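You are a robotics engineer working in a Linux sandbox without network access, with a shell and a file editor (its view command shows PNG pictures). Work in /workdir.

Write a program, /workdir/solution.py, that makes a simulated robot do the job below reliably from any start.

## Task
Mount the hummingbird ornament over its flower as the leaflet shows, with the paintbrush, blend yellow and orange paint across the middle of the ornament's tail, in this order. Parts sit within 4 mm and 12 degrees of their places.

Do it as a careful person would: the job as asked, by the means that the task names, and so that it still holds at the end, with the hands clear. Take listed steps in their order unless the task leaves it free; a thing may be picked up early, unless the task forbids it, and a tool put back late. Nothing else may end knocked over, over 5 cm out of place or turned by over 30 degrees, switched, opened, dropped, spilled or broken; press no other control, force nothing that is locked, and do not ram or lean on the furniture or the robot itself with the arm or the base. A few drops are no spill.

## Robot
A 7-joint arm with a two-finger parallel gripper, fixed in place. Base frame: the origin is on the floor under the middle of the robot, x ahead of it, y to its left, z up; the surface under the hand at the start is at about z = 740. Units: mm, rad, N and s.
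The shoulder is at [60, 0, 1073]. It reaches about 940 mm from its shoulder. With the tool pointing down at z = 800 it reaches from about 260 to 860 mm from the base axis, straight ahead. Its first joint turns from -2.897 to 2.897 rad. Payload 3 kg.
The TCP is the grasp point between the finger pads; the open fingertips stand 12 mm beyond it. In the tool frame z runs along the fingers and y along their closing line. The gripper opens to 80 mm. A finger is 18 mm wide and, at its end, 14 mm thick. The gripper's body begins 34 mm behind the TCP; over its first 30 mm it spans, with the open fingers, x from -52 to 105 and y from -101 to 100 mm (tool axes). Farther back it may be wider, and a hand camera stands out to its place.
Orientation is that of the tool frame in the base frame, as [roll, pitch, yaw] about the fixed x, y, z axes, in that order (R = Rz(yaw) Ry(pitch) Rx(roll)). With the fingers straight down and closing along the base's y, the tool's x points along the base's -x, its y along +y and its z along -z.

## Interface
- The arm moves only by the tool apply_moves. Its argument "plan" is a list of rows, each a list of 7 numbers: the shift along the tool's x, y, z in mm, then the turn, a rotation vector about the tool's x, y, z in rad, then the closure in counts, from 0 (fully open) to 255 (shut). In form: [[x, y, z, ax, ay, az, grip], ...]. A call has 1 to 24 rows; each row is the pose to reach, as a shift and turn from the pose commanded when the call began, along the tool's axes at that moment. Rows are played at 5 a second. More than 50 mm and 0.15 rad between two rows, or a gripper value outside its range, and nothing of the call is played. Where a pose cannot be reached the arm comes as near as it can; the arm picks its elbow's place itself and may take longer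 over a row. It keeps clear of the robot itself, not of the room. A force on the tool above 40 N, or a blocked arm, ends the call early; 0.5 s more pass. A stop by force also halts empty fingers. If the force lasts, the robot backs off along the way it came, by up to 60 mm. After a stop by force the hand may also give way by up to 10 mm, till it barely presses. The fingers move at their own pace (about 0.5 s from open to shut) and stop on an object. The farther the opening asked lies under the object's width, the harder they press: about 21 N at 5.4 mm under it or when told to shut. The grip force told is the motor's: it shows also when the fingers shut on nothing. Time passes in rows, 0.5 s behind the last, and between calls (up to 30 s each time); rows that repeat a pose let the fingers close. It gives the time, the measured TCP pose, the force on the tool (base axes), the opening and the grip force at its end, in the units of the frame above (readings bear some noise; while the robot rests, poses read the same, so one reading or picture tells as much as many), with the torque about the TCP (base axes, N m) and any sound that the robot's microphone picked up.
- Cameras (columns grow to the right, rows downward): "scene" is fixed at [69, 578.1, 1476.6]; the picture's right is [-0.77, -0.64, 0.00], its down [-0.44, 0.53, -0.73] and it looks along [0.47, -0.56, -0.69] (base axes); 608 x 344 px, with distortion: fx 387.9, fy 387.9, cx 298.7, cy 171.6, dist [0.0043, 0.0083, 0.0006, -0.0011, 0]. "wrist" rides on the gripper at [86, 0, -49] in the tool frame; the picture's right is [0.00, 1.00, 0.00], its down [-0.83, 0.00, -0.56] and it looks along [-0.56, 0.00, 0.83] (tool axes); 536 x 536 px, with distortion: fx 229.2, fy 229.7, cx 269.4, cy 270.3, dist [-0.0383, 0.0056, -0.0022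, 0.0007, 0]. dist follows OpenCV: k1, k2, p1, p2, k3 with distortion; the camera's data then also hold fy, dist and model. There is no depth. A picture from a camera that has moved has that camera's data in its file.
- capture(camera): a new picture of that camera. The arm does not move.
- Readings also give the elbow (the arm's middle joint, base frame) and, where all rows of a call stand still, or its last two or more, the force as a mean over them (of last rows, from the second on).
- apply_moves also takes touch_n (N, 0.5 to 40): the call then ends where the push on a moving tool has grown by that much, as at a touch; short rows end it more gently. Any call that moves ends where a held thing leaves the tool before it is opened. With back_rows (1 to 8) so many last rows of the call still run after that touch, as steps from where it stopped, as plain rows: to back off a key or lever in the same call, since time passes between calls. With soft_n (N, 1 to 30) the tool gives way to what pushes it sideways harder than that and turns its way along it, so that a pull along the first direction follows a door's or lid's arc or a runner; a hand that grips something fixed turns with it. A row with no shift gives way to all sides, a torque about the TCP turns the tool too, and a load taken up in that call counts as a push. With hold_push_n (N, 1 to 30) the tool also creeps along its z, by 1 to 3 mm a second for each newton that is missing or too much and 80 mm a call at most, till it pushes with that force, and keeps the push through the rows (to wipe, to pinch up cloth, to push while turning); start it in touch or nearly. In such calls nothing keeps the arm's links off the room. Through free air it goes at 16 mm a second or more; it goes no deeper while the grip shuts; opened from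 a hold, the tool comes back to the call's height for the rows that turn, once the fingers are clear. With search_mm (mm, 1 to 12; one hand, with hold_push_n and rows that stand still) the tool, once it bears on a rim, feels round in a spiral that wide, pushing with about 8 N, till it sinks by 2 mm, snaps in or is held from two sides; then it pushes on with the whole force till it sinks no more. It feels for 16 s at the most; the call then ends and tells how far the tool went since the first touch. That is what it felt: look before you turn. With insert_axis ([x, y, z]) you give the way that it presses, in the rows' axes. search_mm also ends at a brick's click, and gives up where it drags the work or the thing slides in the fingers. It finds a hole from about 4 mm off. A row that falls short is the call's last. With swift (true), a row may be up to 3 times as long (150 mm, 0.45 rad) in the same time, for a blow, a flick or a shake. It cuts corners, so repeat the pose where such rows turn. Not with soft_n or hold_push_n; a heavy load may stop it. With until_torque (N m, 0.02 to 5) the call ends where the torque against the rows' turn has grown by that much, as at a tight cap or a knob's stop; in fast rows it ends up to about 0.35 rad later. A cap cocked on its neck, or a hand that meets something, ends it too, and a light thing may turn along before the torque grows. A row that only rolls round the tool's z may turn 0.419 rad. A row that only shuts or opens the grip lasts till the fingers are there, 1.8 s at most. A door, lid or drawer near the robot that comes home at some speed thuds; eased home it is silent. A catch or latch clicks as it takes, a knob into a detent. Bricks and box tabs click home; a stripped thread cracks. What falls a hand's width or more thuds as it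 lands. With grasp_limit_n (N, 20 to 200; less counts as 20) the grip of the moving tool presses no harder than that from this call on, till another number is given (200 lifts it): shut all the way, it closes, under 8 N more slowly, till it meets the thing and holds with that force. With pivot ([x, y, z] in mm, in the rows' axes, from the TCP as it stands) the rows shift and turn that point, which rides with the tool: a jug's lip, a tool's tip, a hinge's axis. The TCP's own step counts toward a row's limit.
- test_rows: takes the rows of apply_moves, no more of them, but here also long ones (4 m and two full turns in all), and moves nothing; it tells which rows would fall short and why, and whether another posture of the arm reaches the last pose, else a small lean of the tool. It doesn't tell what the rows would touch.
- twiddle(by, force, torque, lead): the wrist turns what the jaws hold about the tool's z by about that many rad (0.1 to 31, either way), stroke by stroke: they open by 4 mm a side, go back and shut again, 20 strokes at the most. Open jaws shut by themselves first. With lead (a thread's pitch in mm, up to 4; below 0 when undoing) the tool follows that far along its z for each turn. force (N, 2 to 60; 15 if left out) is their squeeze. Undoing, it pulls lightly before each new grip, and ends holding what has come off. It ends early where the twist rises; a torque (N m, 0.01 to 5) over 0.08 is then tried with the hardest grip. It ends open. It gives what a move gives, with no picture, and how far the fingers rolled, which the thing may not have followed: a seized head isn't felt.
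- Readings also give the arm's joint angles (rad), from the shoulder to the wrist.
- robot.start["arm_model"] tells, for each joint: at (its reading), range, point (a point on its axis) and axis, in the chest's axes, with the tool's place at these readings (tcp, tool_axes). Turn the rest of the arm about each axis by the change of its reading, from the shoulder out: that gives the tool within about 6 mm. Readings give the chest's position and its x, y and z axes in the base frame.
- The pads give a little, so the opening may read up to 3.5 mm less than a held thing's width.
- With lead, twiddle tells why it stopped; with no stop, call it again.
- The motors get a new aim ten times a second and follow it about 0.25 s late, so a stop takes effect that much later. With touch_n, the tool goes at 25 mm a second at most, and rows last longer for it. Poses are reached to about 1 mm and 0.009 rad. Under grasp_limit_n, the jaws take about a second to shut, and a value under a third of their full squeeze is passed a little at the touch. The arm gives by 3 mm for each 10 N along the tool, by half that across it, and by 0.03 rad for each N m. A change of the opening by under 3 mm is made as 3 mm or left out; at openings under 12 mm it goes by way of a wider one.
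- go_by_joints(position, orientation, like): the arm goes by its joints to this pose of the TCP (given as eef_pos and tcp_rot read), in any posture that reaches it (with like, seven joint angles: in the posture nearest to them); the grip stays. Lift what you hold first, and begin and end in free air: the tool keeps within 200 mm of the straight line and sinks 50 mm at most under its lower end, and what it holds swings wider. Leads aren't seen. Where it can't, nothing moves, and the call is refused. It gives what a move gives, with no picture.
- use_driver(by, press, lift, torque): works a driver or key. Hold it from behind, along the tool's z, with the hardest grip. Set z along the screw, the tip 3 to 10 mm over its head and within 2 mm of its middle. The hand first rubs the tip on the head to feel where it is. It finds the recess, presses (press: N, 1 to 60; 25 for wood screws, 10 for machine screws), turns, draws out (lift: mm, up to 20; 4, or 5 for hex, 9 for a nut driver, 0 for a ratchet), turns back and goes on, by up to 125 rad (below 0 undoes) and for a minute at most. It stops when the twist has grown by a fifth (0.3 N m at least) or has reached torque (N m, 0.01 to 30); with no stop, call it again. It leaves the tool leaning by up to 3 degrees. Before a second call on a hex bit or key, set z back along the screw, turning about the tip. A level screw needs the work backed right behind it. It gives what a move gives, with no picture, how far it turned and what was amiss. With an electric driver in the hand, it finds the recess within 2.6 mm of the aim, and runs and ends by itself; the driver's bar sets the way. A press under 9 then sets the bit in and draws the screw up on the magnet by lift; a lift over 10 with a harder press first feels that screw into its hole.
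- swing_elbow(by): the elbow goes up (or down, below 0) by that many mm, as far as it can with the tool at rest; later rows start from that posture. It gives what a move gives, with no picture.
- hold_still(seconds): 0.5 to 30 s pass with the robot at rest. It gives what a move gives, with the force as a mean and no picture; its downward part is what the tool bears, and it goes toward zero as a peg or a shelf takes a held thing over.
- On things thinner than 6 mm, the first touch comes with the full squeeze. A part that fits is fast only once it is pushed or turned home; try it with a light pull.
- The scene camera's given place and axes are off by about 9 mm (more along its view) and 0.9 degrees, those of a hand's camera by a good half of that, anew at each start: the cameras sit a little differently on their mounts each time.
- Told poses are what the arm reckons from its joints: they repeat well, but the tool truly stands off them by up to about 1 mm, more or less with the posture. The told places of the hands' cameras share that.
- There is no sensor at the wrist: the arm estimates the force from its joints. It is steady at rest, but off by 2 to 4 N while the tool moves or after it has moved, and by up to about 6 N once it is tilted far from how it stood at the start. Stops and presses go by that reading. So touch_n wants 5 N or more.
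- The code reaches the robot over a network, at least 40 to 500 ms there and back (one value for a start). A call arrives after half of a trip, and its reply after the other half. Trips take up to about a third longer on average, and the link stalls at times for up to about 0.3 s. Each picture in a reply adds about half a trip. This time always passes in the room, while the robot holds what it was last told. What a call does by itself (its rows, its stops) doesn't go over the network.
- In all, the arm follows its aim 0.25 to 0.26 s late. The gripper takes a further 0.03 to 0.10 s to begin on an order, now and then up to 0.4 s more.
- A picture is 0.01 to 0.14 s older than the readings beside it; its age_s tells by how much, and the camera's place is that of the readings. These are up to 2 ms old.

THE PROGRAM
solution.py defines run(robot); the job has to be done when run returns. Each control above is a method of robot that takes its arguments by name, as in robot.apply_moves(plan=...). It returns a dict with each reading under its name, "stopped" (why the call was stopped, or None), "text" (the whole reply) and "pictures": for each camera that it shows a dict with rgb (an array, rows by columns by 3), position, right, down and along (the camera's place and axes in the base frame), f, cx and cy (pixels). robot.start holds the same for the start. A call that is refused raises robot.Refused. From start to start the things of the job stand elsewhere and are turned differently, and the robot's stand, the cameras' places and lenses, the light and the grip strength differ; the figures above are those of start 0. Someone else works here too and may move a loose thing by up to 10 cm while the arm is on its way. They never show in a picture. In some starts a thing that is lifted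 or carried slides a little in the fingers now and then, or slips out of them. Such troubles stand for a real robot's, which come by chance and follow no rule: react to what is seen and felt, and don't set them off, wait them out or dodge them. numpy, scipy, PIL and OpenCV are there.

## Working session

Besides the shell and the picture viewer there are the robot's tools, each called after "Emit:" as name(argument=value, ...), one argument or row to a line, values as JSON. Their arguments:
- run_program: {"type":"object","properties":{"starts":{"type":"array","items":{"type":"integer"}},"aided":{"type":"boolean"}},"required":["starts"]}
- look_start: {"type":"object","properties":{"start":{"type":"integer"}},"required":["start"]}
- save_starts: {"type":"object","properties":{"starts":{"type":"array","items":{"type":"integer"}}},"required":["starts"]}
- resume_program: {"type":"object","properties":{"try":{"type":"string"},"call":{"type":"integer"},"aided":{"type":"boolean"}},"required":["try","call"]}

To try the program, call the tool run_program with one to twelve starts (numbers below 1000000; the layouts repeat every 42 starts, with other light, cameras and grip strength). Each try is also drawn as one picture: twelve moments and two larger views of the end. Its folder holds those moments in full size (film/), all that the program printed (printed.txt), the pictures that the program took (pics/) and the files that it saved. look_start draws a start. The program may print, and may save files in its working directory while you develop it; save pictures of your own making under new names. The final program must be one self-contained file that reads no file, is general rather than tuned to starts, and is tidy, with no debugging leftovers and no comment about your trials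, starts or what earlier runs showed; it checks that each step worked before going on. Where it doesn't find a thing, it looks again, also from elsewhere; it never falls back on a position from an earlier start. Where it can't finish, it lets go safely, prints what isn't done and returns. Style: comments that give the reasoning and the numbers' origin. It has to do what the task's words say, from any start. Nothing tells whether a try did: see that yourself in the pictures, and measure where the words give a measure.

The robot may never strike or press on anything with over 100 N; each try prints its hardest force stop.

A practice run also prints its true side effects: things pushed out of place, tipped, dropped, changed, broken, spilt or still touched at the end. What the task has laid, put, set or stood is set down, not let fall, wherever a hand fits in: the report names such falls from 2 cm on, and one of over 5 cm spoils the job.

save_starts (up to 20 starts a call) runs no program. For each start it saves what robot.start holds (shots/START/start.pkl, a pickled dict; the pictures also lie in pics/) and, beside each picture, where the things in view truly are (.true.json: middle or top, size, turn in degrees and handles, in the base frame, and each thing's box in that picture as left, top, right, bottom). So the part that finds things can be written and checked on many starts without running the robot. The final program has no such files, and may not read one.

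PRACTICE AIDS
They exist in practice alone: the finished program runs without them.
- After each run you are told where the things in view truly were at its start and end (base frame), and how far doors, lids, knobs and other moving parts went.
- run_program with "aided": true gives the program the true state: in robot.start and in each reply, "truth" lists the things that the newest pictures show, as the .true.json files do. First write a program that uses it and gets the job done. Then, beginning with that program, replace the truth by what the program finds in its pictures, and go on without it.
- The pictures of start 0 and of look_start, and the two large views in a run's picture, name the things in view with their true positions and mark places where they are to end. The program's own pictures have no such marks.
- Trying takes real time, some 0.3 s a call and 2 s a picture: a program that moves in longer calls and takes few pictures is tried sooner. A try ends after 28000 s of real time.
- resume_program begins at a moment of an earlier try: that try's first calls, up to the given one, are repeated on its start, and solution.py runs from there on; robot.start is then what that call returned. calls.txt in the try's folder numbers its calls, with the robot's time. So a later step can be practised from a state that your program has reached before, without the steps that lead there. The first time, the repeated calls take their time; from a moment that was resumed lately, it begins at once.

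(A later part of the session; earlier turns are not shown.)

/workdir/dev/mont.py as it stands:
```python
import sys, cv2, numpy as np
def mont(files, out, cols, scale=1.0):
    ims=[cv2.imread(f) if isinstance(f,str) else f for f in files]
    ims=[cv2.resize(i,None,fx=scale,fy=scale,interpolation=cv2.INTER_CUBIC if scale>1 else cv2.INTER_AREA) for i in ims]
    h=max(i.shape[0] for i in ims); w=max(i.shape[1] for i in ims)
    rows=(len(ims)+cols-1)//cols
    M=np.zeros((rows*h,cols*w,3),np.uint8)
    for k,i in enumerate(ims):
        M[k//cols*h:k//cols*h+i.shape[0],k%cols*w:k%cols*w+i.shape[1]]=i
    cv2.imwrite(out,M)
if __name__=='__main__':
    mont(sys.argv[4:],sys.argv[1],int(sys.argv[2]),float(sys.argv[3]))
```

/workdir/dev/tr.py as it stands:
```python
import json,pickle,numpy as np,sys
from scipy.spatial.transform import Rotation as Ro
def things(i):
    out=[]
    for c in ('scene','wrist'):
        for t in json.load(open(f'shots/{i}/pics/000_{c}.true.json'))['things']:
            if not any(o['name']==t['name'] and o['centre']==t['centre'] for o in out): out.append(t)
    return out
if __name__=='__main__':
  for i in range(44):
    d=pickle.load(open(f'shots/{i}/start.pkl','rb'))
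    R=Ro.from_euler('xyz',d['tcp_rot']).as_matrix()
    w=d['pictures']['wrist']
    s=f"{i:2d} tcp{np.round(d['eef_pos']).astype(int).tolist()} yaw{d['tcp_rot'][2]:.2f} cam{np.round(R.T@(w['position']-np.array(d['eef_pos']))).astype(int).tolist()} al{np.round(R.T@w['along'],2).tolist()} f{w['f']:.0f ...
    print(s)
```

```bash
cd /workdir; python3 - <<'E'
import sys; sys.path.insert(0,'dev')
from tr import things
for i in range(44):
    T=things(i)
    ab={'slate plinth':'PL','oak post':'po','flower stem':'st','clay leaf':'lf','clay flower':'fl','hummingbird ornament':'BD','paintbrush':'br','paint dish':'di','brush rest':'re','drying block':'bl'}
    s=f'{i:2d} '
    for t in T:
        n=ab.get(t['name'],t['name'])
        if n in('re','bl','st'): continue
        c=t['centre']
        s+=f"{n}({c[0]:.0f},{c[1]:.0f}"+(f",{c[2]:.0f}" if n in('BD','br') else '')+(f"|{t['yaw']:.0f}" if n not in('fl','di') else '')+(f"/{t['tilt']}" if t['tilt'] else '')+") "
    print(s)
E
```

```text
 0 PL(620,14|-92) po(649,235|-70) lf(510,130|104) lf(369,218|-167) fl(505,429) BD(388,13,758|173/51) br(610,-210,753|-146/2) di(588,-168) 
 1 PL(508,260|-38) po(537,600|-42) lf(513,478|-165) lf(551,411|18) fl(321,254) BD(323,662,758|178/51) br(725,204,754|174/4) 
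 2 PL(519,230|19) po(640,395|-90) lf(545,355|-73) lf(463,393|-136) fl(676,252) BD(779,468,758|154/51) br(502,-34,753|93/7) di(510,17) 
 3 PL(601,53|98) po(640,245|-90) lf(711,202|91) lf(506,54|-91) fl(355,278) BD(531,230,758|-5/51) br(599,-223,745|-1/2) di(599,-122) 
 4 PL(482,139|-120) po(715,339|-89) lf(603,385|63) lf(472,435|-50) fl(621,80) BD(784,481,758|-52/51) br(728,-256,745|30/2) di(526,-38) leaflet(890,86|-85) 
 5 PL(597,56|-97) po(640,245|-90) lf(421,189|45) lf(504,191|6) fl(471,-39) BD(662,478,758|60/51) br(519,-195,754|-155/5) 
 6 PL(643,43|26) po(647,287|-88) lf(508,388|-56) lf(479,162|171) fl(504,248) BD(735,351,758|-101/51) br(493,-175,753|161/2) 
 7 PL(657,83|82) po(738,325|-76) lf(454,453|-43) lf(628,268|128) fl(431,160) BD(711,456,773|29) br(522,67,745|76/2) di(647,-103) leaflet(879,0|-79) 
 8 PL(483,12|160) po(694,247|-84) lf(575,157|-51) lf(625,-21|-38) fl(571,407) BD(443,229,758|134/51) br(694,45,745|-97/2) di(598,-163) 
 9 PL(507,-25|61) po(721,198|-76) lf(474,280|-118) lf(736,20|-3) fl(507,188) BD(747,410,758|138/51) br(528,-273,745|144/2) di(701,-174) 
10 PL(566,85|-10) po(647,312|-90) lf(345,418|86) lf(497,264|53) fl(623,188) BD(545,410,758|175/51) br(542,-71,753|48/6) di(519,-115) leaflet(844,83|-99) 
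11 PL(366,609|-109) po(205,690|0) lf(157,508|-163) lf(36,820|-68) fl(491,467) BD(41,569,758|69/51) br(547,618,753|-2/3) 
12 PL(658,145|-85) po(644,376|-99) lf(439,416|-27) lf(553,49|110) fl(529,211) BD(676,500,771|-136/13) br(555,-105,753|-82/1) di(553,-82) 
13 PL(496,158|52) po(716,258|-100) lf(527,325|68) lf(634,40|9) fl(767,65) BD(876,385,758|27/51) br(542,-115,745|-79/2) di(707,-82) 
14 PL(497,265|150) po(681,391|-98) lf(672,612|0) lf(401,137|-121) fl(685,208) BD(554,481,758|11/51) br(695,43,753|75/4) di(664,45) leaflet(867,159|-91) 
15 PL(486,106|170) po(560,271|-91) lf(409,271|-65) lf(688,159|-52) fl(427,505) BD(612,427,758|-41/51) br(493,-34,745|46/45) di(589,-42) 
16 PL(703,71|71) po(657,329|-109) lf(456,196|106) lf(462,62|-102) fl(581,106) BD(616,442,758|98/51) br(703,-134,753|-29/2) di(700,-110) leaflet(913,30|-93) 
17 PL(428,-47|148) po(626,156|-94) lf(465,106|23) lf(602,15|-53) fl(844,327) BD(619,282,773|-99) br(763,-316,745|-128/2) 
18 PL(482,146|-43) po(732,337|-79) lf(415,311|-13) lf(772,171|-177) fl(565,284) BD(564,437,758|150/51) br(476,-178,745|-107/2) di(689,49) 
19 PL(597,81|-106) po(605,301|-86) lf(397,247|162) lf(474,307|-91) fl(576,492) BD(732,488,758|-2/51) br(375,95,745|-88/2) di(536,-114) leaflet(826,150|-95) 
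20 PL(646,113|-174) po(697,370|-90) lf(599,555|43) lf(503,147|-33) fl(680,237) BD(498,399,758|-170/51) br(497,-221,745|113/2) di(725,-64) 
21 PL(721,65|38) po(758,249|-95) lf(584,502|-138) lf(657,379|-11) fl(554,132) BD(546,261,758|164/51) br(539,-206,745|40/2) di(704,-106) 
22 PL(635,-8|103) po(629,213|-77) lf(578,411|-5) lf(521,338|-7) fl(473,180) BD(726,357,758|129/51) br(486,-388,745|102/2) 
23 PL(459,82|49) po(657,292|-70) lf(436,328|158) lf(519,290|30) fl(652,-26) BD(632,90,758|142/51) br(455,-83,745|-143/2) 
24 PL(409,685|90) po(236,735|11) lf(151,558|-89) lf(276,519|-11) fl(367,513) BD(126,760,763|-160/39) br(607,523,751|107/6) 
25 PL(470,67|174) po(595,327|-86) lf(420,214|-141) lf(679,285|67) fl(597,186) BD(449,392,758|37/51) br(409,-192,745|122/2) di(520,-107) leaflet(817,-46|-82) 
26 PL(605,147|-85) po(649,350|-87) lf(606,546|25) lf(548,363|134) fl(422,24) BD(486,146,758|-20/51) br(388,-207,745|56/29) di(585,-66) leaflet(827,125|-99) 
27 PL(749,128|63) po(728,356|-99) lf(554,445|-136) lf(478,345|70) fl(627,300) BD(788,459,763|98/39) br(650,-231,745|-59/1) 
28 PL(424,98|-89) po(630,209|-92) lf(654,-28|-42) lf(521,132|51) fl(458,331) BD(559,488,758|53/51) br(517,-252,746|141/2) di(498,-125) 
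29 PL(641,190|-1) po(677,395|-84) lf(465,257|-114) lf(571,307|-52) fl(469,168) BD(471,547,758|59/51) br(534,-43,753|17/48) 
30 PL(642,135|-5) po(634,304|-101) lf(469,427|-55) lf(509,182|-23) fl(401,275) BD(797,398,758|14/51) br(661,18,748|17/5) di(579,-54) 
31 PL(598,162|14) po(760,217|-89) lf(546,-17|167) lf(783,51|44) fl(854,367) BD(753,350,773|1) br(568,-146,745|-116/2) di(795,-103) 
32 PL(704,135|102) po(744,334|-92) lf(693,557|51) lf(664,302|-73) fl(472,107) BD(395,345,758|103/51) br(633,-73,752|10/7) 
33 PL(702,52|-22) po(723,220|-104) lf(507,267|48) lf(522,31|172) fl(687,414) BD(810,409,758|-110/51) br(624,-69,745|161/2) di(575,-146) 
34 PL(618,160|-5) po(573,325|-87) lf(377,408|-131) lf(602,514|21) fl(672,63) BD(401,260,758|53/51) br(399,64,745|-168/2) 
35 PL(624,-6|-105) po(677,201|-64) lf(496,359|132) lf(530,139|16) fl(487,-144) BD(432,8,758|-93/51) br(533,-255,745|-15/90) di(601,-197) leaflet(862,-21|-93) 
36 PL(449,166|98) po(595,134|-85) lf(432,348|65) lf(446,21|-170) fl(592,321) BD(736,369,758|-83/51) br(459,-121,745|79/2) di(528,-150) 
37 PL(491,2|96) po(624,181|-89) lf(741,389|99) lf(542,395|66) fl(491,295) BD(433,192,758|101/51) br(590,-191,752|67/1) di(575,-184) 
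38 PL(456,335|-151) po(441,620|-40) lf(388,490|-169) lf(260,551|-113) fl(551,238) BD(395,743,758|9/51) br(719,279,754|74/4) 
39 PL(6,557|-35) po(106,724|0) lf(248,641|0) lf(342,619|-139) fl(375,517) BD(-7,795,761|-33/60) br(542,562,753|66/47) 
40 PL(690,72|18) po(774,260|-88) lf(490,247|-135) lf(688,185|35) fl(538,108) BD(545,455,758|145/51) br(862,-146,745|169/2) di(673,-91) 
41 PL(569,12|180) po(634,322|-114) lf(537,196|-69) lf(717,-4|-119) fl(453,148) BD(729,353,758|-127/51) br(733,-326,749|-30/5) di(512,-163) 
42 PL(620,14|-92) po(649,235|-70) lf(510,130|104) lf(369,218|-167) fl(505,429) BD(388,13,758|173/51) br(610,-210,753|-146/2) 
43 PL(508,260|-38) po(537,600|-42) lf(513,478|-165) lf(551,411|18) fl(321,254) BD(323,662,758|178/51) br(725,204,754|174/4) 
```

```bash
cd /workdir; python3 - <<'E'
import sys; sys.path.insert(0,'dev')
from mont import mont
import cv2
ims=[]
for i in (0,3,5,6,9,11,14,20):
    im=cv2.imread(f'shots/{i}/pics/000_wrist.png')[280:].copy()
    for y in (60,120,190): cv2.line(im,(0,y),(535,y),(0,0,255),1)
    for x in (180,352): cv2.line(im,(x,0),(x,255),(0,0,255),1)
    cv2.putText(im,str(i),(5,20),0,0.7,(0,255,255),2)
    ims.append(im)
mont(ims,'dev/a.png',2,1)
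E
```

```text
(no output)
```

View /workdir/dev/a.png

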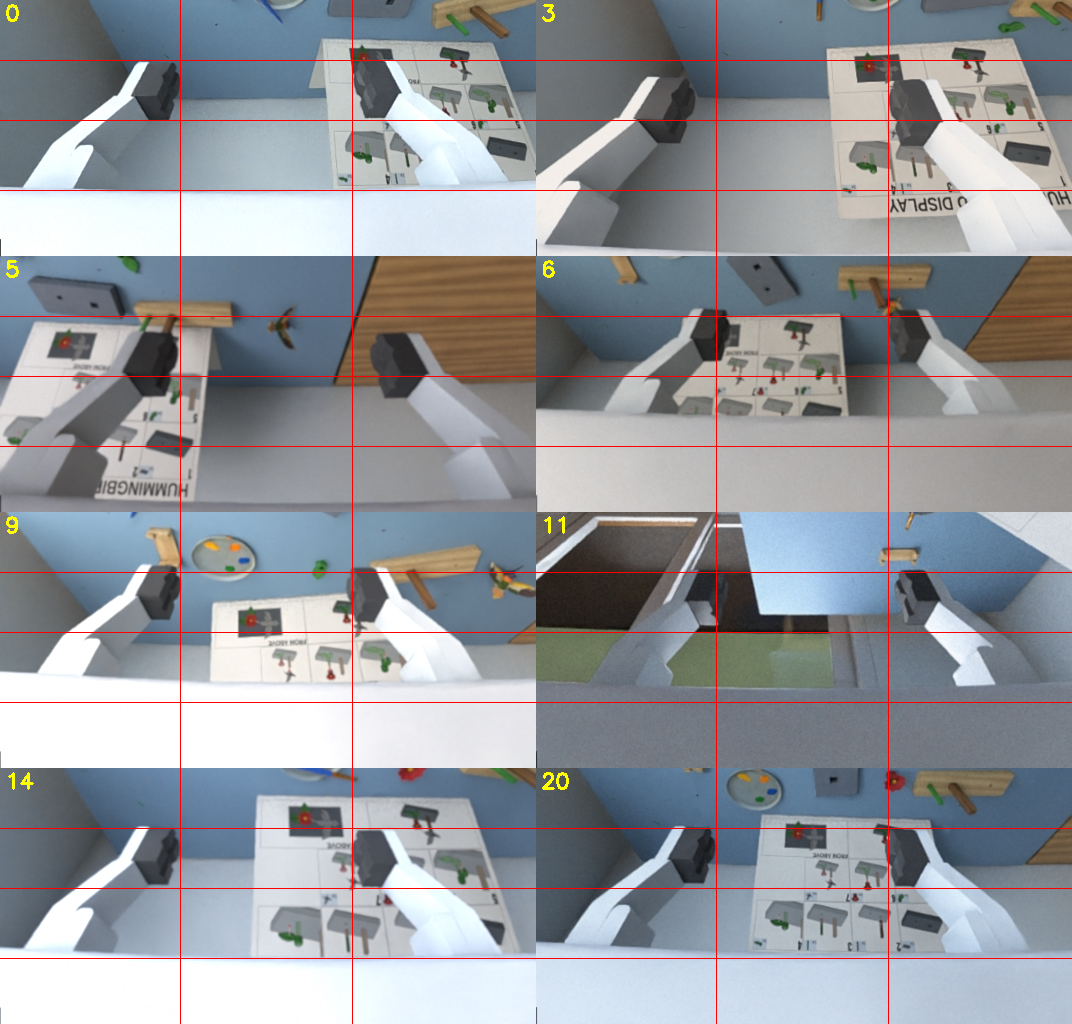

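```bash
cd /workdir; cat > dev/xlib.py <<'E'
import numpy as np, cv2, pickle, math, time
from scipy.spatial.transform import Rotation as Ro
DOWN=np.diag([-1.,1,-1])
def rz(a): return Ro.from_rotvec([0,0,a]).as_matrix()
def ry(a): return Ro.from_rotvec([0,a,0]).as_matrix()
def rx(a): return Ro.from_rotvec([a,0,0]).as_matrix()
D=np.pi/180
CAM=np.array([86,0,-49.]); TILT=math.asin(0.562)
class X:
    def __init__(s,robot):
        s.r=robot; s.last=robot.start; s.p,s.R=s.pose(); s.grip=0; s.log=[]
    def pose(s):
        return np.array(s.last['eef_pos'],float), Ro.from_euler('xyz',s.last['tcp_rot']).as_matrix()
    def move(s,p=None,R=None,grip=None,step=45,rstep=0.14,hold=0,**kw):
        p=s.p if p is None else np.array(p,float); R=s.R if R is None else R
        if grip is not None: s.grip=grip
        while True:
            d=s.R.T@(p-s.p); w=Ro.from_matrix(s.R.T@R).as_rotvec()
            n=max(1,math.ceil(np.linalg.norm(d)/step),math.ceil(np.linalg.norm(w)/rstep))
            m=min(n,24-hold)
            rows=[[*map(float,d*k/n),*map(float,w*k/n),s.grip] for k in range(1,m+1)]
            if m==n: rows+= [rows[-1]]*hold
            s.last=s.r.apply_moves(plan=rows,**kw)
            if s.last['stopped']:
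                print('STOP',s.last['stopped']); s.p,s.R=s.pose(); return s.last
            s.p=s.p+s.R@(d*m/n); s.R=s.R@Ro.from_rotvec(w*m/n).as_matrix()
            if m==n: break
        return s.last
    def err(s):
        p,R=s.pose(); return np.round(p-s.p,2),np.round(Ro.from_matrix(R@s.R.T).as_rotvec()/D,2)
    def snap(s,tag='',cam='wrist'):
        r=s.r.capture(camera=cam)
        s.log.append(dict(tag=tag,pic=r['pictures'][cam],last={k:v for k,v in s.last.items() if k!='pictures'},truth=r.get('truth'),keys=list(r.keys())))
        pickle.dump(s.log,open('log.pkl','wb'))
        return r
    def look(s,target,dist,az,tilt,tag=''):
        # camera looks at target from dist, tilt from vertical (towards az)
        R=rz(az)@ry(TILT-tilt)@DOWN
        along=R@np.array([-0.562,0,0.827])
        p=np.array(target)-along*dist-R@CAM
        s.move(p,R); print(tag,s.err(),np.round(s.last['joint angles'],2)); return s.snap(tag)
E
cat > dev/e1.py <<'E'
def run(robot):
    x=X(robot)
    print(robot.start.get('truth'))
    T={t['name']:t for t in robot.start['truth']} if isinstance(robot.start['truth'],list) else None
    x.move([500,80,1100],DOWN); print(x.last['text']); print(x.last.keys(), x.last.get('pictures',{}).keys())
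    r=x.snap('a'); print(r['text'], r.keys()); print(r.get('truth'))
    c=np.array([890,86,880.])
    x.look(c,300,5*D,55*D,'leaflet')
    for dy in (-90,90):
        for dz,dx in ((50,10),(-60,-45)):
            x.look(c+[dx,dy,dz],170,5*D,45*D,'leaflet')
    x.move([600,100,1100],DOWN)
E
cat dev/xlib.py dev/e1.py > solution.py
```

```text
(no output)
```

```bash
cd /workdir; python3 - <<'E'
import sys; sys.path.insert(0,'dev')
from tr import things
for i in (4,7,10):
    for t in things(i):
        if t['name'] in('leaflet','drying block','hummingbird ornament','brush rest'): print(i,t)
E
```

```text
4 {'name': 'hummingbird ornament', 'centre': [784.0, 481.0, 758.0], 'size': [97.0, 93.0, 66.0], 'yaw': -52.0, 'tilt': 51, 'foot_top_z': [685.0, 830.0], 'box': [135, 187, 169, 224]}
4 {'name': 'brush rest', 'centre': [620.0, -180.0, 750.0], 'size': [90.0, 40.0, 20.0], 'yaw': 0.0, 'tilt': 0, 'foot_top_z': [740.0, 760.0], 'box': [374, 109, 408, 134]}
4 {'name': 'leaflet', 'centre': [890.0, 86.0, 873.0], 'size': [420.0, 193.0, 265.0], 'yaw': -85.0, 'tilt': 0, 'foot_top_z': [740.0, 1005.0], 'box': [166, 1, 330, 177]}
4 {'name': 'drying block', 'centre': [715.0, 364.0, 749.0], 'size': [200.0, 60.0, 18.0], 'yaw': -89.0, 'tilt': 0, 'foot_top_z': [740.0, 758.0], 'box': [171, 175, 255, 238]}
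7 {'name': 'hummingbird ornament', 'centre': [711.0, 456.0, 773.0], 'size': [97.0, 93.0, 66.0], 'yaw': 29.0, 'tilt': 0, 'foot_top_z': [740.0, 806.0], 'box': [165, 185, 201, 220]}
7 {'name': 'brush rest', 'centre': [620.0, -230.0, 750.0], 'size': [90.0, 40.0, 20.0], 'yaw': 0.0, 'tilt': 0, 'foot_top_z': [740.0, 760.0], 'box': [398, 110, 432, 135]}
7 {'name': 'leaflet', 'centre': [879.0, 0.0, 873.0], 'size': [420.0, 193.0, 265.0], 'yaw': -79.0, 'tilt': 0, 'foot_top_z': [740.0, 1005.0], 'box': [221, -1, 358, 163]}
7 {'name': 'drying block', 'centre': [732.0, 349.0, 749.0], 'size': [200.0, 60.0, 18.0], 'yaw': -76.0, 'tilt': 0, 'foot_top_z': [740.0, 758.0], 'box': [184, 163, 258, 223]}
10 {'name': 'hummingbird ornament', 'centre': [545.0, 410.0, 758.0], 'size': [97.0, 93.0, 66.0], 'yaw': 175.0, 'tilt': 51, 'foot_top_z': [685.0, 830.0], 'box': [199, 220, 237, 262]}
10 {'name': 'brush rest', 'centre': [570.0, -230.0, 750.0], 'size': [90.0, 40.0, 20.0], 'yaw': 0.0, 'tilt': 0, 'foot_top_z': [740.0, 760.0], 'box': [332, 94, 364, 113]}
10 {'name': 'leaflet', 'centre': [844.0, 83.0, 873.0], 'size': [420.0, 193.0, 265.0], 'yaw': -99.0, 'tilt': 0, 'foot_top_z': [740.0, 1005.0], 'box': [102, 7, 286, 175]}
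```

```bash
cd /workdir; cat > dev/e1.py <<'E'
def run(robot):
    x=X(robot)
    print(robot.start.get('truth'))
    x.move([500,80,1100],DOWN); print(x.last['text']); print(x.last.keys(), x.last.get('pictures',{}).keys())
    r=x.snap('a'); print(r['text'], r.keys())
    c=np.array([861,84,873.])
    x.look(c,260,5*D,60*D,'leaflet')
    for dz,dx in ((50,25),(-30,-15),(-90,-45)):
        for dy in (-100,100) if dz!=-30 else (100,-100):
            x.look(c+[dx-dy*0.087,dy,dz],150,5*D,55*D,'leaflet')
    x.move([600,100,1100],DOWN)
E
cat dev/xlib.py dev/e1.py > solution.py
```

```text
(no output)
```

Emit:
run_program(
  starts=[4],
  aided=true,
)

```text
start 4: the program ran to its end; ended at 21 s after 17 calls; force stops 0; side effects: none; picture: runs/005_start4/film.png
truly, at the start (base frame, mm): slate plinth middle [482.0, 139.0, 750.0], turned -120.0 degrees; oak post middle [715.0, 339.0, 789.0], turned -89.0 degrees; flower stem middle [716.0, 289.0, 778.0], turned -89.0 degrees; clay leaf middle [603.0, 385.0, 746.0], turned 63.0 degrees; clay leaf middle [472.0, 435.0, 746.0], turned -50.0 degrees; clay flower middle [621.0, 80.0, 755.0], turned 16.0 degrees; hummingbird ornament middle [784.0, 481.0, 758.0], turned -52.0 degrees; paintbrush middle [728.0, -256.0, 745.0], turned 30.0 degrees; paint dish middle [526.0, -38.0, 745.0], turned -7.0 degrees; brush rest middle [620.0, -180.0, 750.0], turned 0.0 degrees; leaflet middle [890.0, 86.0, 873.0], turned -85.0 degrees; drying block middle [715.0, 364.0, 749.0], turned -89.0 degrees
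truly, at the end (base frame, mm): slate plinth middle [482.0, 139.0, 750.0], turned -120.0 degrees; oak post middle [715.0, 339.0, 789.0], turned -89.0 degrees; flower stem middle [716.0, 289.0, 778.0], turned -89.0 degrees; clay leaf middle [603.0, 385.0, 746.0], turned 63.0 degrees; clay leaf middle [472.0, 435.0, 746.0], turned -50.0 degrees; clay flower middle [621.0, 80.0, 755.0], turned 16.0 degrees; hummingbird ornament middle [784.0, 481.0, 758.0], turned -52.0 degrees; paintbrush middle [728.0, -256.0, 745.0], turned 30.0 degrees; paint dish middle [526.0, -38.0, 745.0], turned -7.0 degrees; leaflet middle [890.0, 86.0, 873.0], turned -85.0 degrees
21.0, 80.0, 755.0], 'size': [43.0, 43.0, 30.0], 'yaw': 16.0, 'tilt': 0, 'foot_top_z': [740.0, 770.0]}, {'name': 'hummingbird ornament', 'centre': [784.0, 481.0, 758.0], 'size': [97.0, 93.0, 66.0], 'yaw': -52.0, 'tilt': 51, 'foot_top_z': [685.0, 830.0]}, {'name': 'paintbrush', 'centre': [728.0, -256.0, 745.0], 'size': [179.0, 10.0, 10.0], 'yaw': 30.0, 'tilt': 2, 'foot_top_z': [737.0, 752.0]}, {'name': 'paint dish', 'centre': [526.0, -38.0, 745.0], 'size': [126.0, 126.0, 9.0], 'yaw': -7.0, 'tilt': 0, 'foot_top_z': [740.0, 749.0]}, {'name': 'brush rest', 'centre': [620.0, -180.0, 750.0], 'size': [90.0, 40.0, 20.0], 'yaw': 0.0, 'tilt': 0, 'foot_top_z': [740.0, 760.0]}, {'name': 'leaflet', 'centre': [890.0, 86.0, 873.0], 'size': [420.0, 193.0, 265.0], 'yaw': -85.0, 'tilt': 0, 'foot_top_z': [740.0, 1005.0]}, {'name': 'drying block', 'centre': [715.0, 364.0, 749.0], 'size': [200.0, 60.0, 18.0], 'yaw': -89.0, 'tilt': 0, 'foot_top_z': [740.0, 758.0]}]
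time_s: 1.3
eef_pos: [500.0, 80.5, 1099.2]
tcp_rot: [-3.141, 0.003, -3.141]
contact_force: [-1.4, 0.7, -1.3]
ft_torque: [-0.04, -0.22, -0.11]
finger_gap: 80.0
gripper_force: 0.1
joint angles: [0.119, -0.326, 0.058, 2.347, 0.019, 1.119, 0.166]
elbow: [36.0, 1.8, 1398.9]
joints allow a turn about the tool's z of: [2.618, -4.014]
chest position: [0.1, -0.1, 1073.2]
chest axes: [[1.0, 0.0, -0.0001], [0.0, 1.0, 0.0], [0.0001, 0.0, 1.0]]
dict_keys(['stopped', 'text', 'time_s', 'eef_pos', 'tcp_rot', 'contact_force', 'ft_torque', 'finger_gap', 'gripper_force', 'joint angles', 'elbow', "joints allow a turn about the tool's z of", 'chest position', 'chest axes', 'truth', 'pictures']) dict_keys([])
taken dict_keys(['stopped', 'text', 'taken', 'truth', 'pictures'])
leaflet (array([-0.28, -0.18, -0.09]), array([0.17, 0.21, 0.05])) [ 0.07  0.31  0.03  2.02 -0.04  0.36  0.05]
leaflet (array([0.57, 1.18, 0.04]), array([ 0.04, -0.22,  0.2 ])) [-0.06  0.74  0.04  1.29  0.02  0.75 -0.13]
leaflet (array([ 0.27, -0.02,  0.74]), array([-0.18, -0.18, -0.11])) [ 0.23  0.75  0.    1.27 -0.08  0.76  0.2 ]
leaflet (array([-0.13,  0.78,  0.54]), array([ 0.01, -0.39,  0.07])) [ 0.25  0.72 -0.01  1.54 -0.1   0.52  0.23]
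leaflet (array([0.17, 1.18, 0.64]), array([ 0.05, -0.22,  0.09])) [-0.09  0.7   0.07  1.57 -0.    0.51 -0.13]
leaflet (array([0.27, 0.48, 0.04]), array([ 0.05, -0.22,  0.09])) [-0.09  0.73  0.07  1.7  -0.    0.35 -0.14]
leaflet (array([ 0.57, -0.22, -0.06]), array([-0.17, -0.24, -0.05])) [ 0.3   0.74 -0.06  1.68 -0.07  0.36  0.24]
```

```bash
cd /workdir; ls runs/005_start4 runs/005_start4/pics; python3 - <<'E'
import sys; sys.path.insert(0,'dev')
import pickle,cv2,numpy as np
L=pickle.load(open('runs/005_start4/log.pkl','rb'))
from mont import mont
ims=[np.ascontiguousarray(l['pic']['rgb'][::-1,::-1,::-1]) for l in L]
cv2.imwrite('dev/a.png',cv2.resize(ims[1][60:],None,fx=2.5,fy=2.5,interpolation=cv2.INTER_CUBIC))
mont([i[60:] for i in ims[2:]],'dev/b.png',2,1.3)
E
```

```text
runs/005_start4:
calls.txt
film
film.png
log.pkl
pics
printed.txt
solution.py

runs/005_start4/pics:
000_scene.json
000_scene.png
000_wrist.json
000_wrist.png
002_wrist.json
002_wrist.png
004_wrist.json
004_wrist.png
007_wrist.json
007_wrist.png
009_wrist.json
009_wrist.png
011_wrist.json
011_wrist.png
014_wrist.json
014_wrist.png
016_wrist.json
016_wrist.png
018_wrist.json
018_wrist.png
```

View /workdir/dev/a.png

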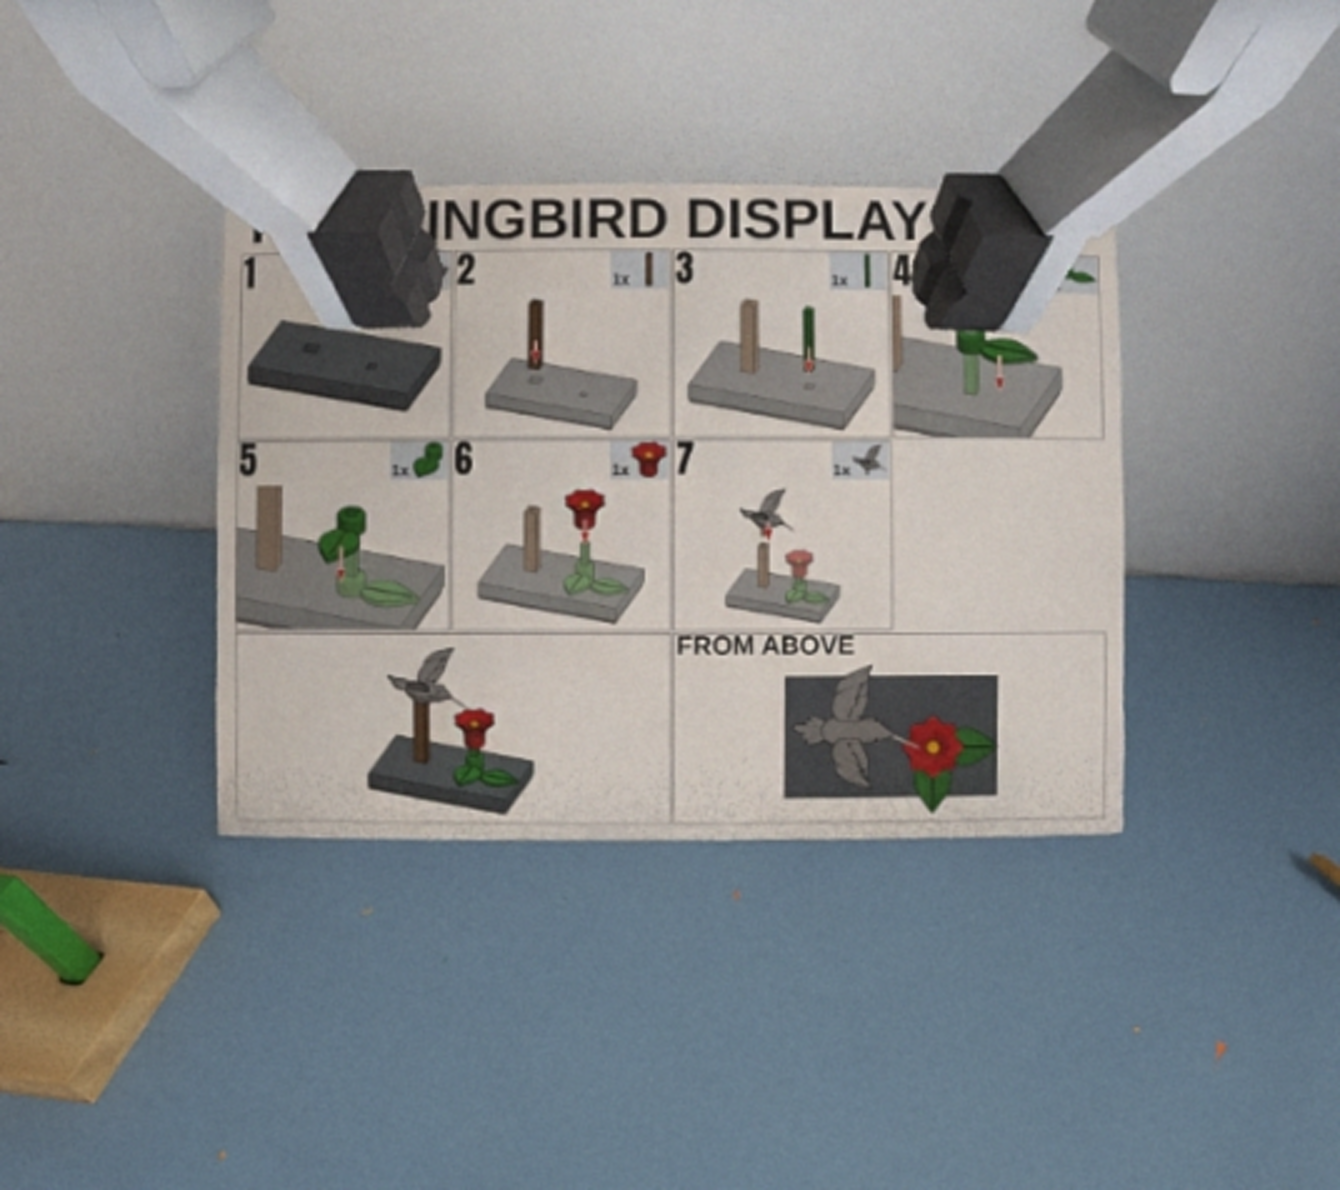

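View /workdir/runs/005_start4/film.png

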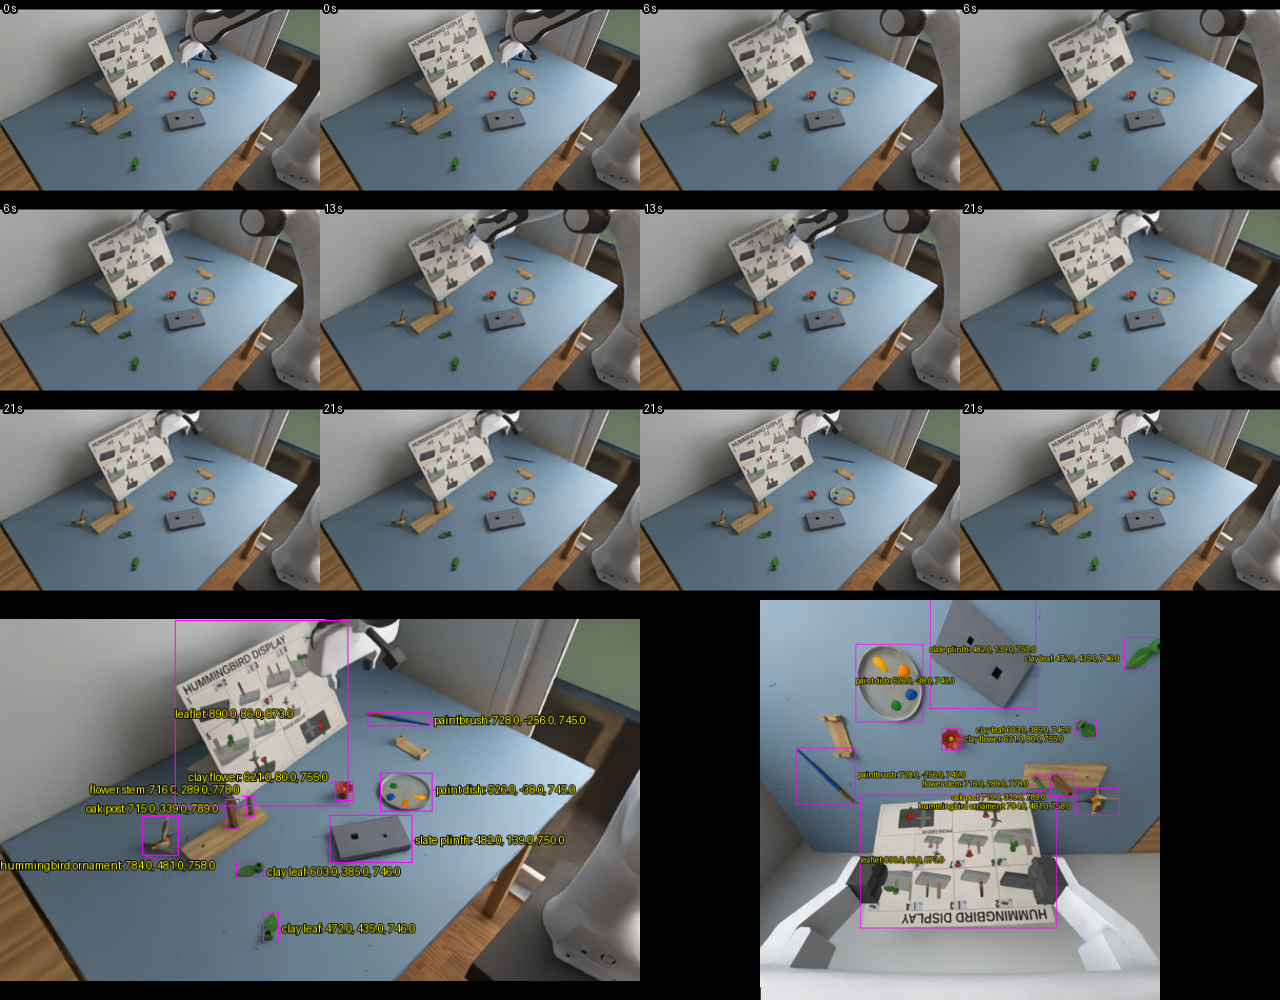

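View /workdir/dev/b.png

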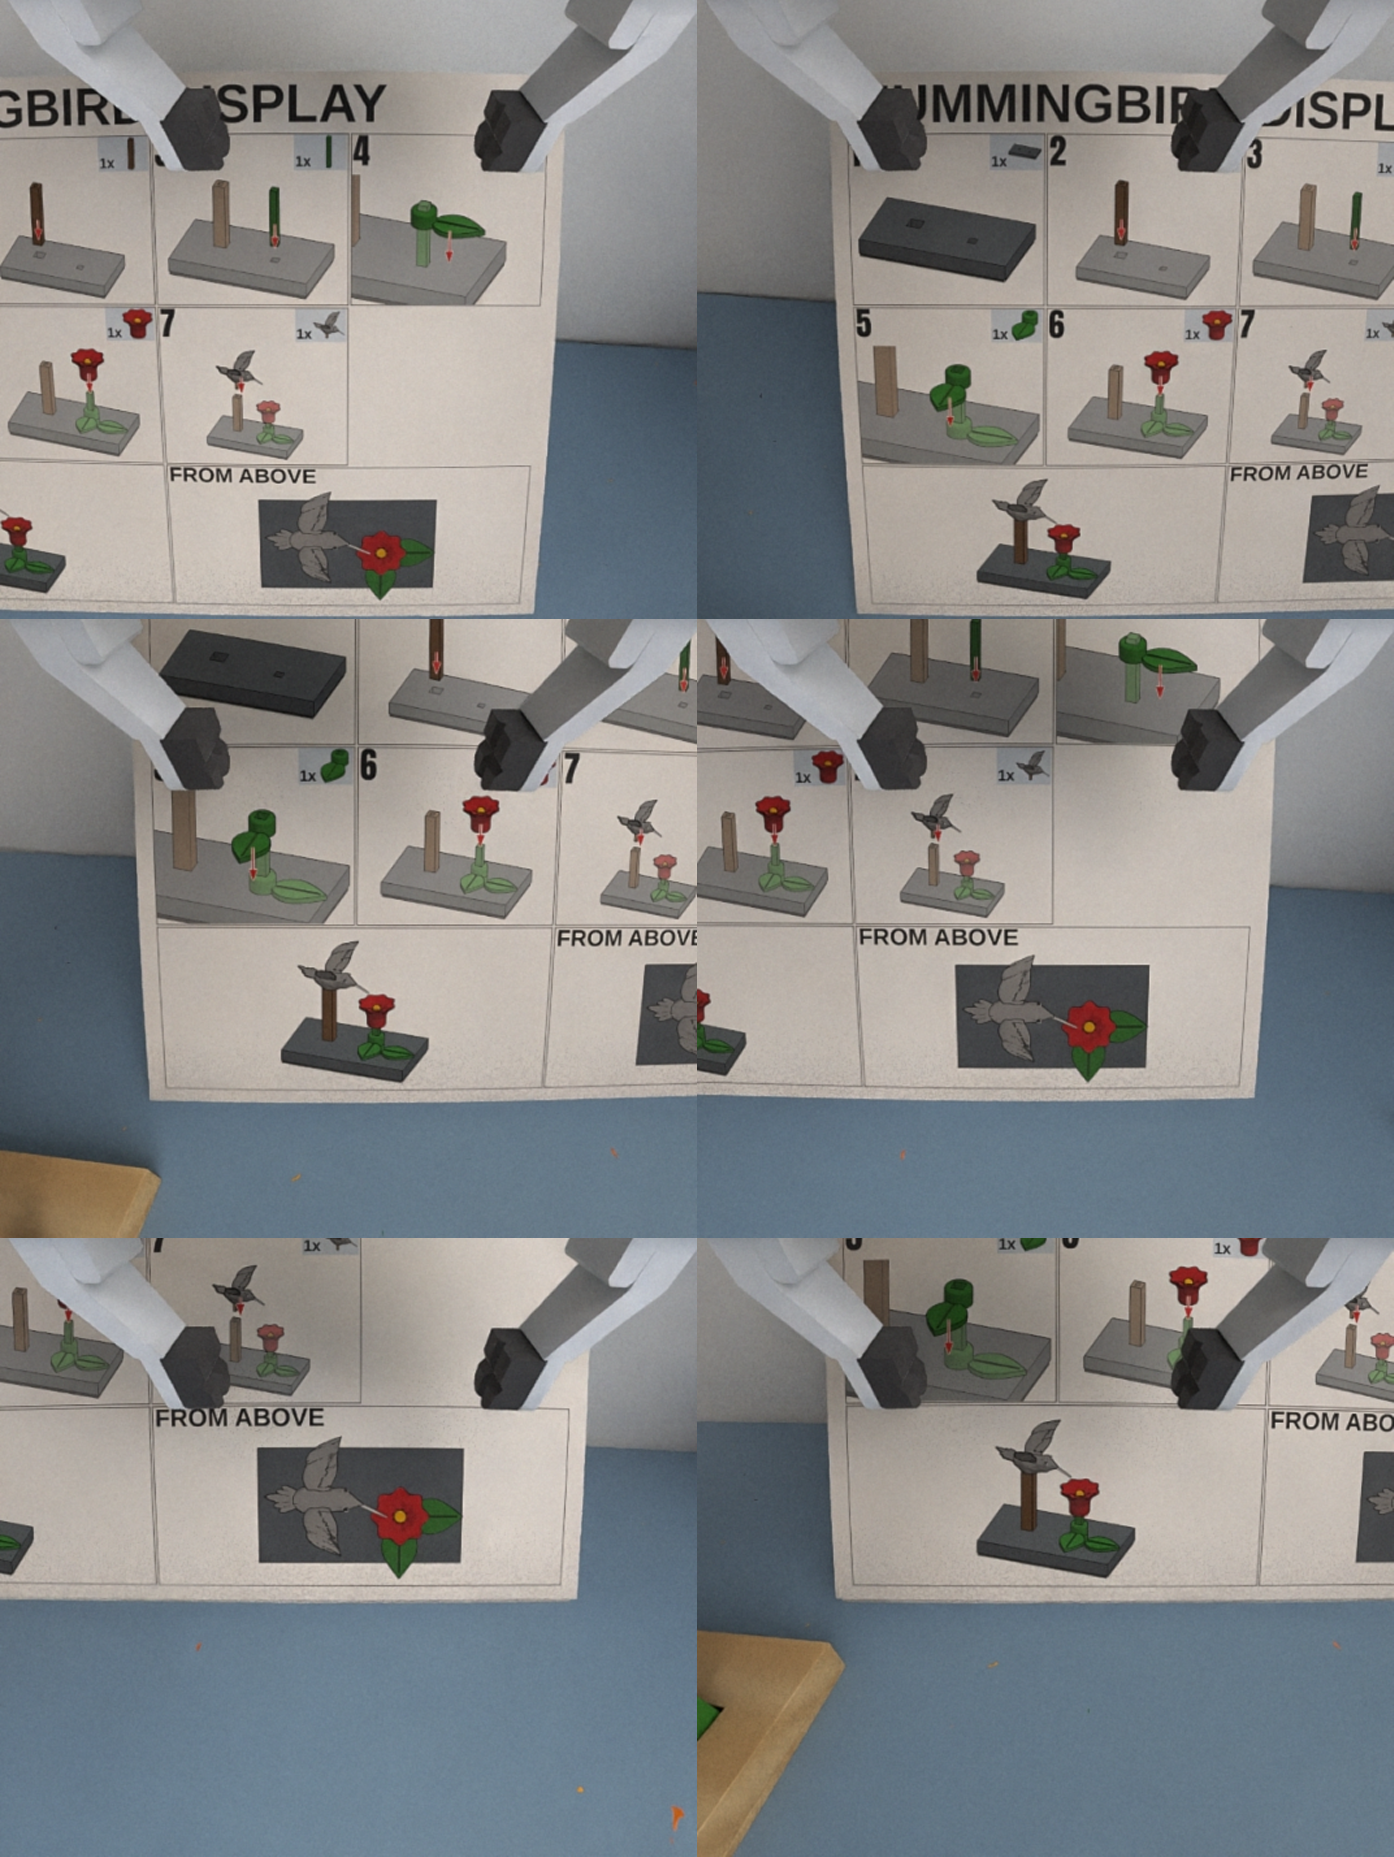

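```bash
cd /workdir; python3 - <<'E'
import sys; sys.path.insert(0,'dev')
import pickle,cv2,numpy as np
from mont import mont
L=pickle.load(open('runs/005_start4/log.pkl','rb'))
ref=np.ascontiguousarray(L[1]['pic']['rgb'][::-1,::-1,::-1])
ref=cv2.resize(ref,None,fx=2,fy=2,interpolation=cv2.INTER_CUBIC)
sift=cv2.SIFT_create()
m=np.zeros(ref.shape[:2],np.uint8); m[270:790,170:900]=255
k0,d0=sift.detectAndCompute(ref,m)
ims=[]
for i in range(42):
    best=None
    for c in('scene','wrist'):
        im=cv2.resize(cv2.imread(f'shots/{i}/pics/000_{c}.png'),None,fx=3,fy=3,interpolation=cv2.INTER_CUBIC)
        k,d=sift.detectAndCompute(im,None)
        ms=[a for a,b in cv2.BFMatcher().knnMatch(d0,d,k=2) if a.distance<0.85*b.distance]
        if len(ms)<8: continue
        H,inl=cv2.findHomography(np.float32([k[a.trainIdx].pt for a in ms]),np.float32([k0[a.queryIdx].pt for a in ms]),cv2.RANSAC,8)
        if H is not None and (best is None or inl.sum()>best[0]): best=(inl.sum(),cv2.warpPerspective(im,H,ref.shape[:2]))
    o=best[1][610:800,560:880].copy() if best else np.zeros((190,320,3),np.uint8)
    cv2.putText(o,str(i),(5,180),0,0.8,(0,0,255),2); ims.append(o)
mont(ims,'dev/a.png',7,0.7)
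E
```

```text
(no output)
```

View /workdir/dev/a.png

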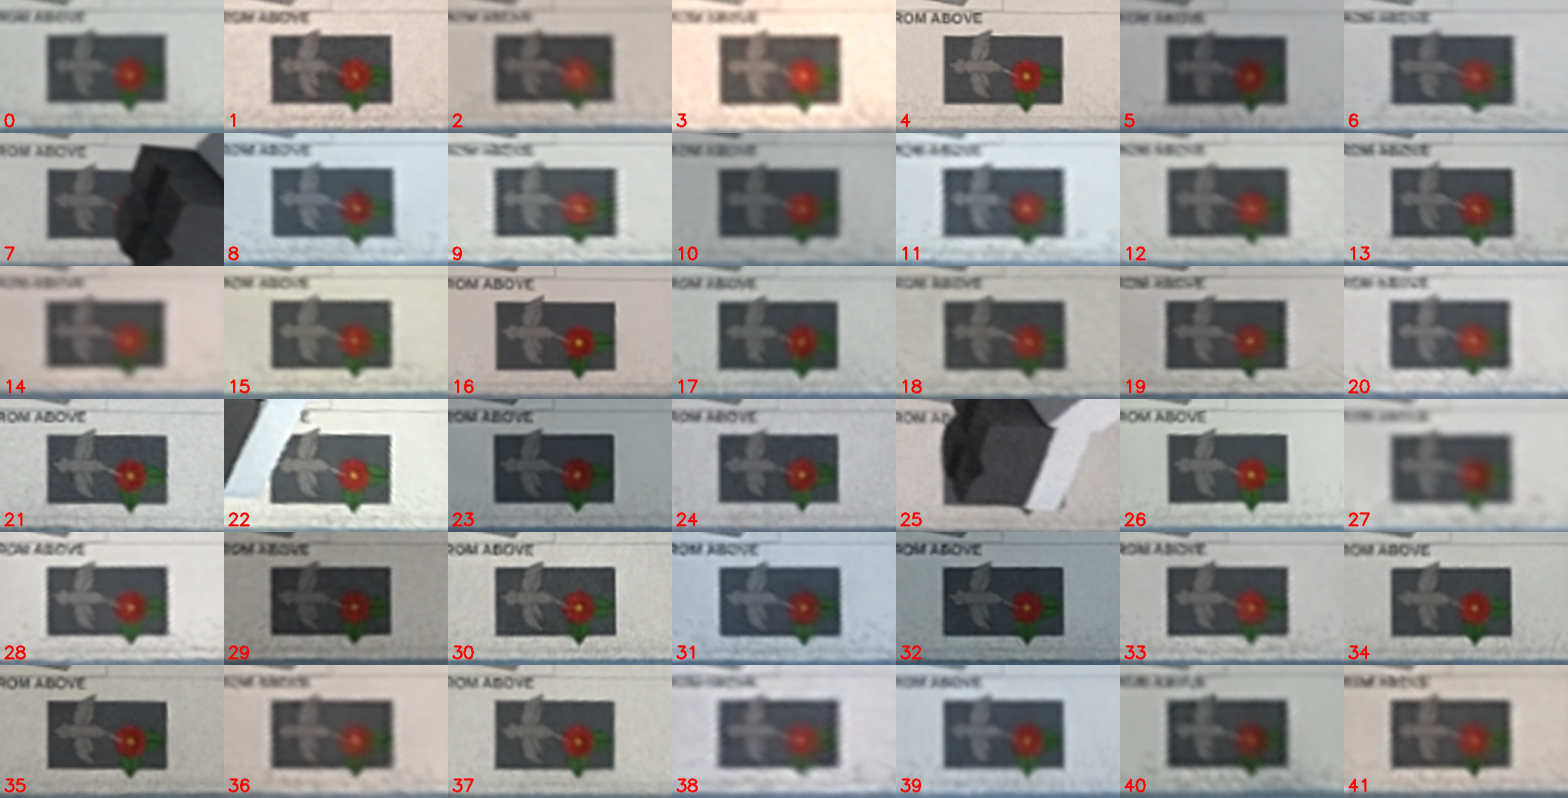

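```bash
cd /workdir; cat > dev/e2.py <<'E'
def run(robot):
    x=X(robot)
    def home(p):
        x.move([x.p[0],x.p[1],max(x.p[2],960)])
        yaw=x.yaw
        for k in (0.66,0.33,0): x.move(None,rz(yaw*k)@DOWN)
        x.move([p[0],p[1],960]); x.yaw=0
    def orbit(tag,c,views):
        home(c)
        x.move(None,rz(views[0][1]*D/2)@DOWN); x.move(None,rz(views[0][1]*D)@DOWN)
        for d,az,t in views:
            x.look(c,d,az*D,t*D,tag); x.yaw=az*D
    x.yaw=0
    orbit('plinth',[620,14,760],[(150,-90,10),(150,-45,30),(260,0,10),(130,0,0),(140,0,40),(150,45,25),(150,90,10),(220,90,35),(160,135,0)])
    orbit('bird',[388,13,760],[(175,a,15) for a in range(-100,201,50)]+[(165,a,48) for a in range(200,-101,-30)])
    orbit('birdlow',[388,13,760],[(175,a,72) for a in (-100,-70,-40)])
    orbit('birdlow',[388,13,760],[(175,a,72) for a in (50,80,110,140,170,200)])
    orbit('leaf',[369,218,746],[(125,-80,0),(125,13,0),(125,100,0),(135,103,60),(135,190,50)])
    orbit('flower',[505,429,755],[(135,0,0),(140,0,45),(150,60,70),(135,120,0)])
    orbit('post',[649,235,834],[(120,20,0),(120,20,35),(120,-60,20)])
    orbit('stem',[666,188,812],[(140,20,0),(145,20,35)])
    orbit('dish',[588,-168,749],[(150,0,0),(140,-56,10),(150,-56,60),(150,34,10),(150,124,55)])
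    home([500,0,0])
E
cat dev/xlib.py dev/e2.py > solution.py
```

```text
(no output)
```

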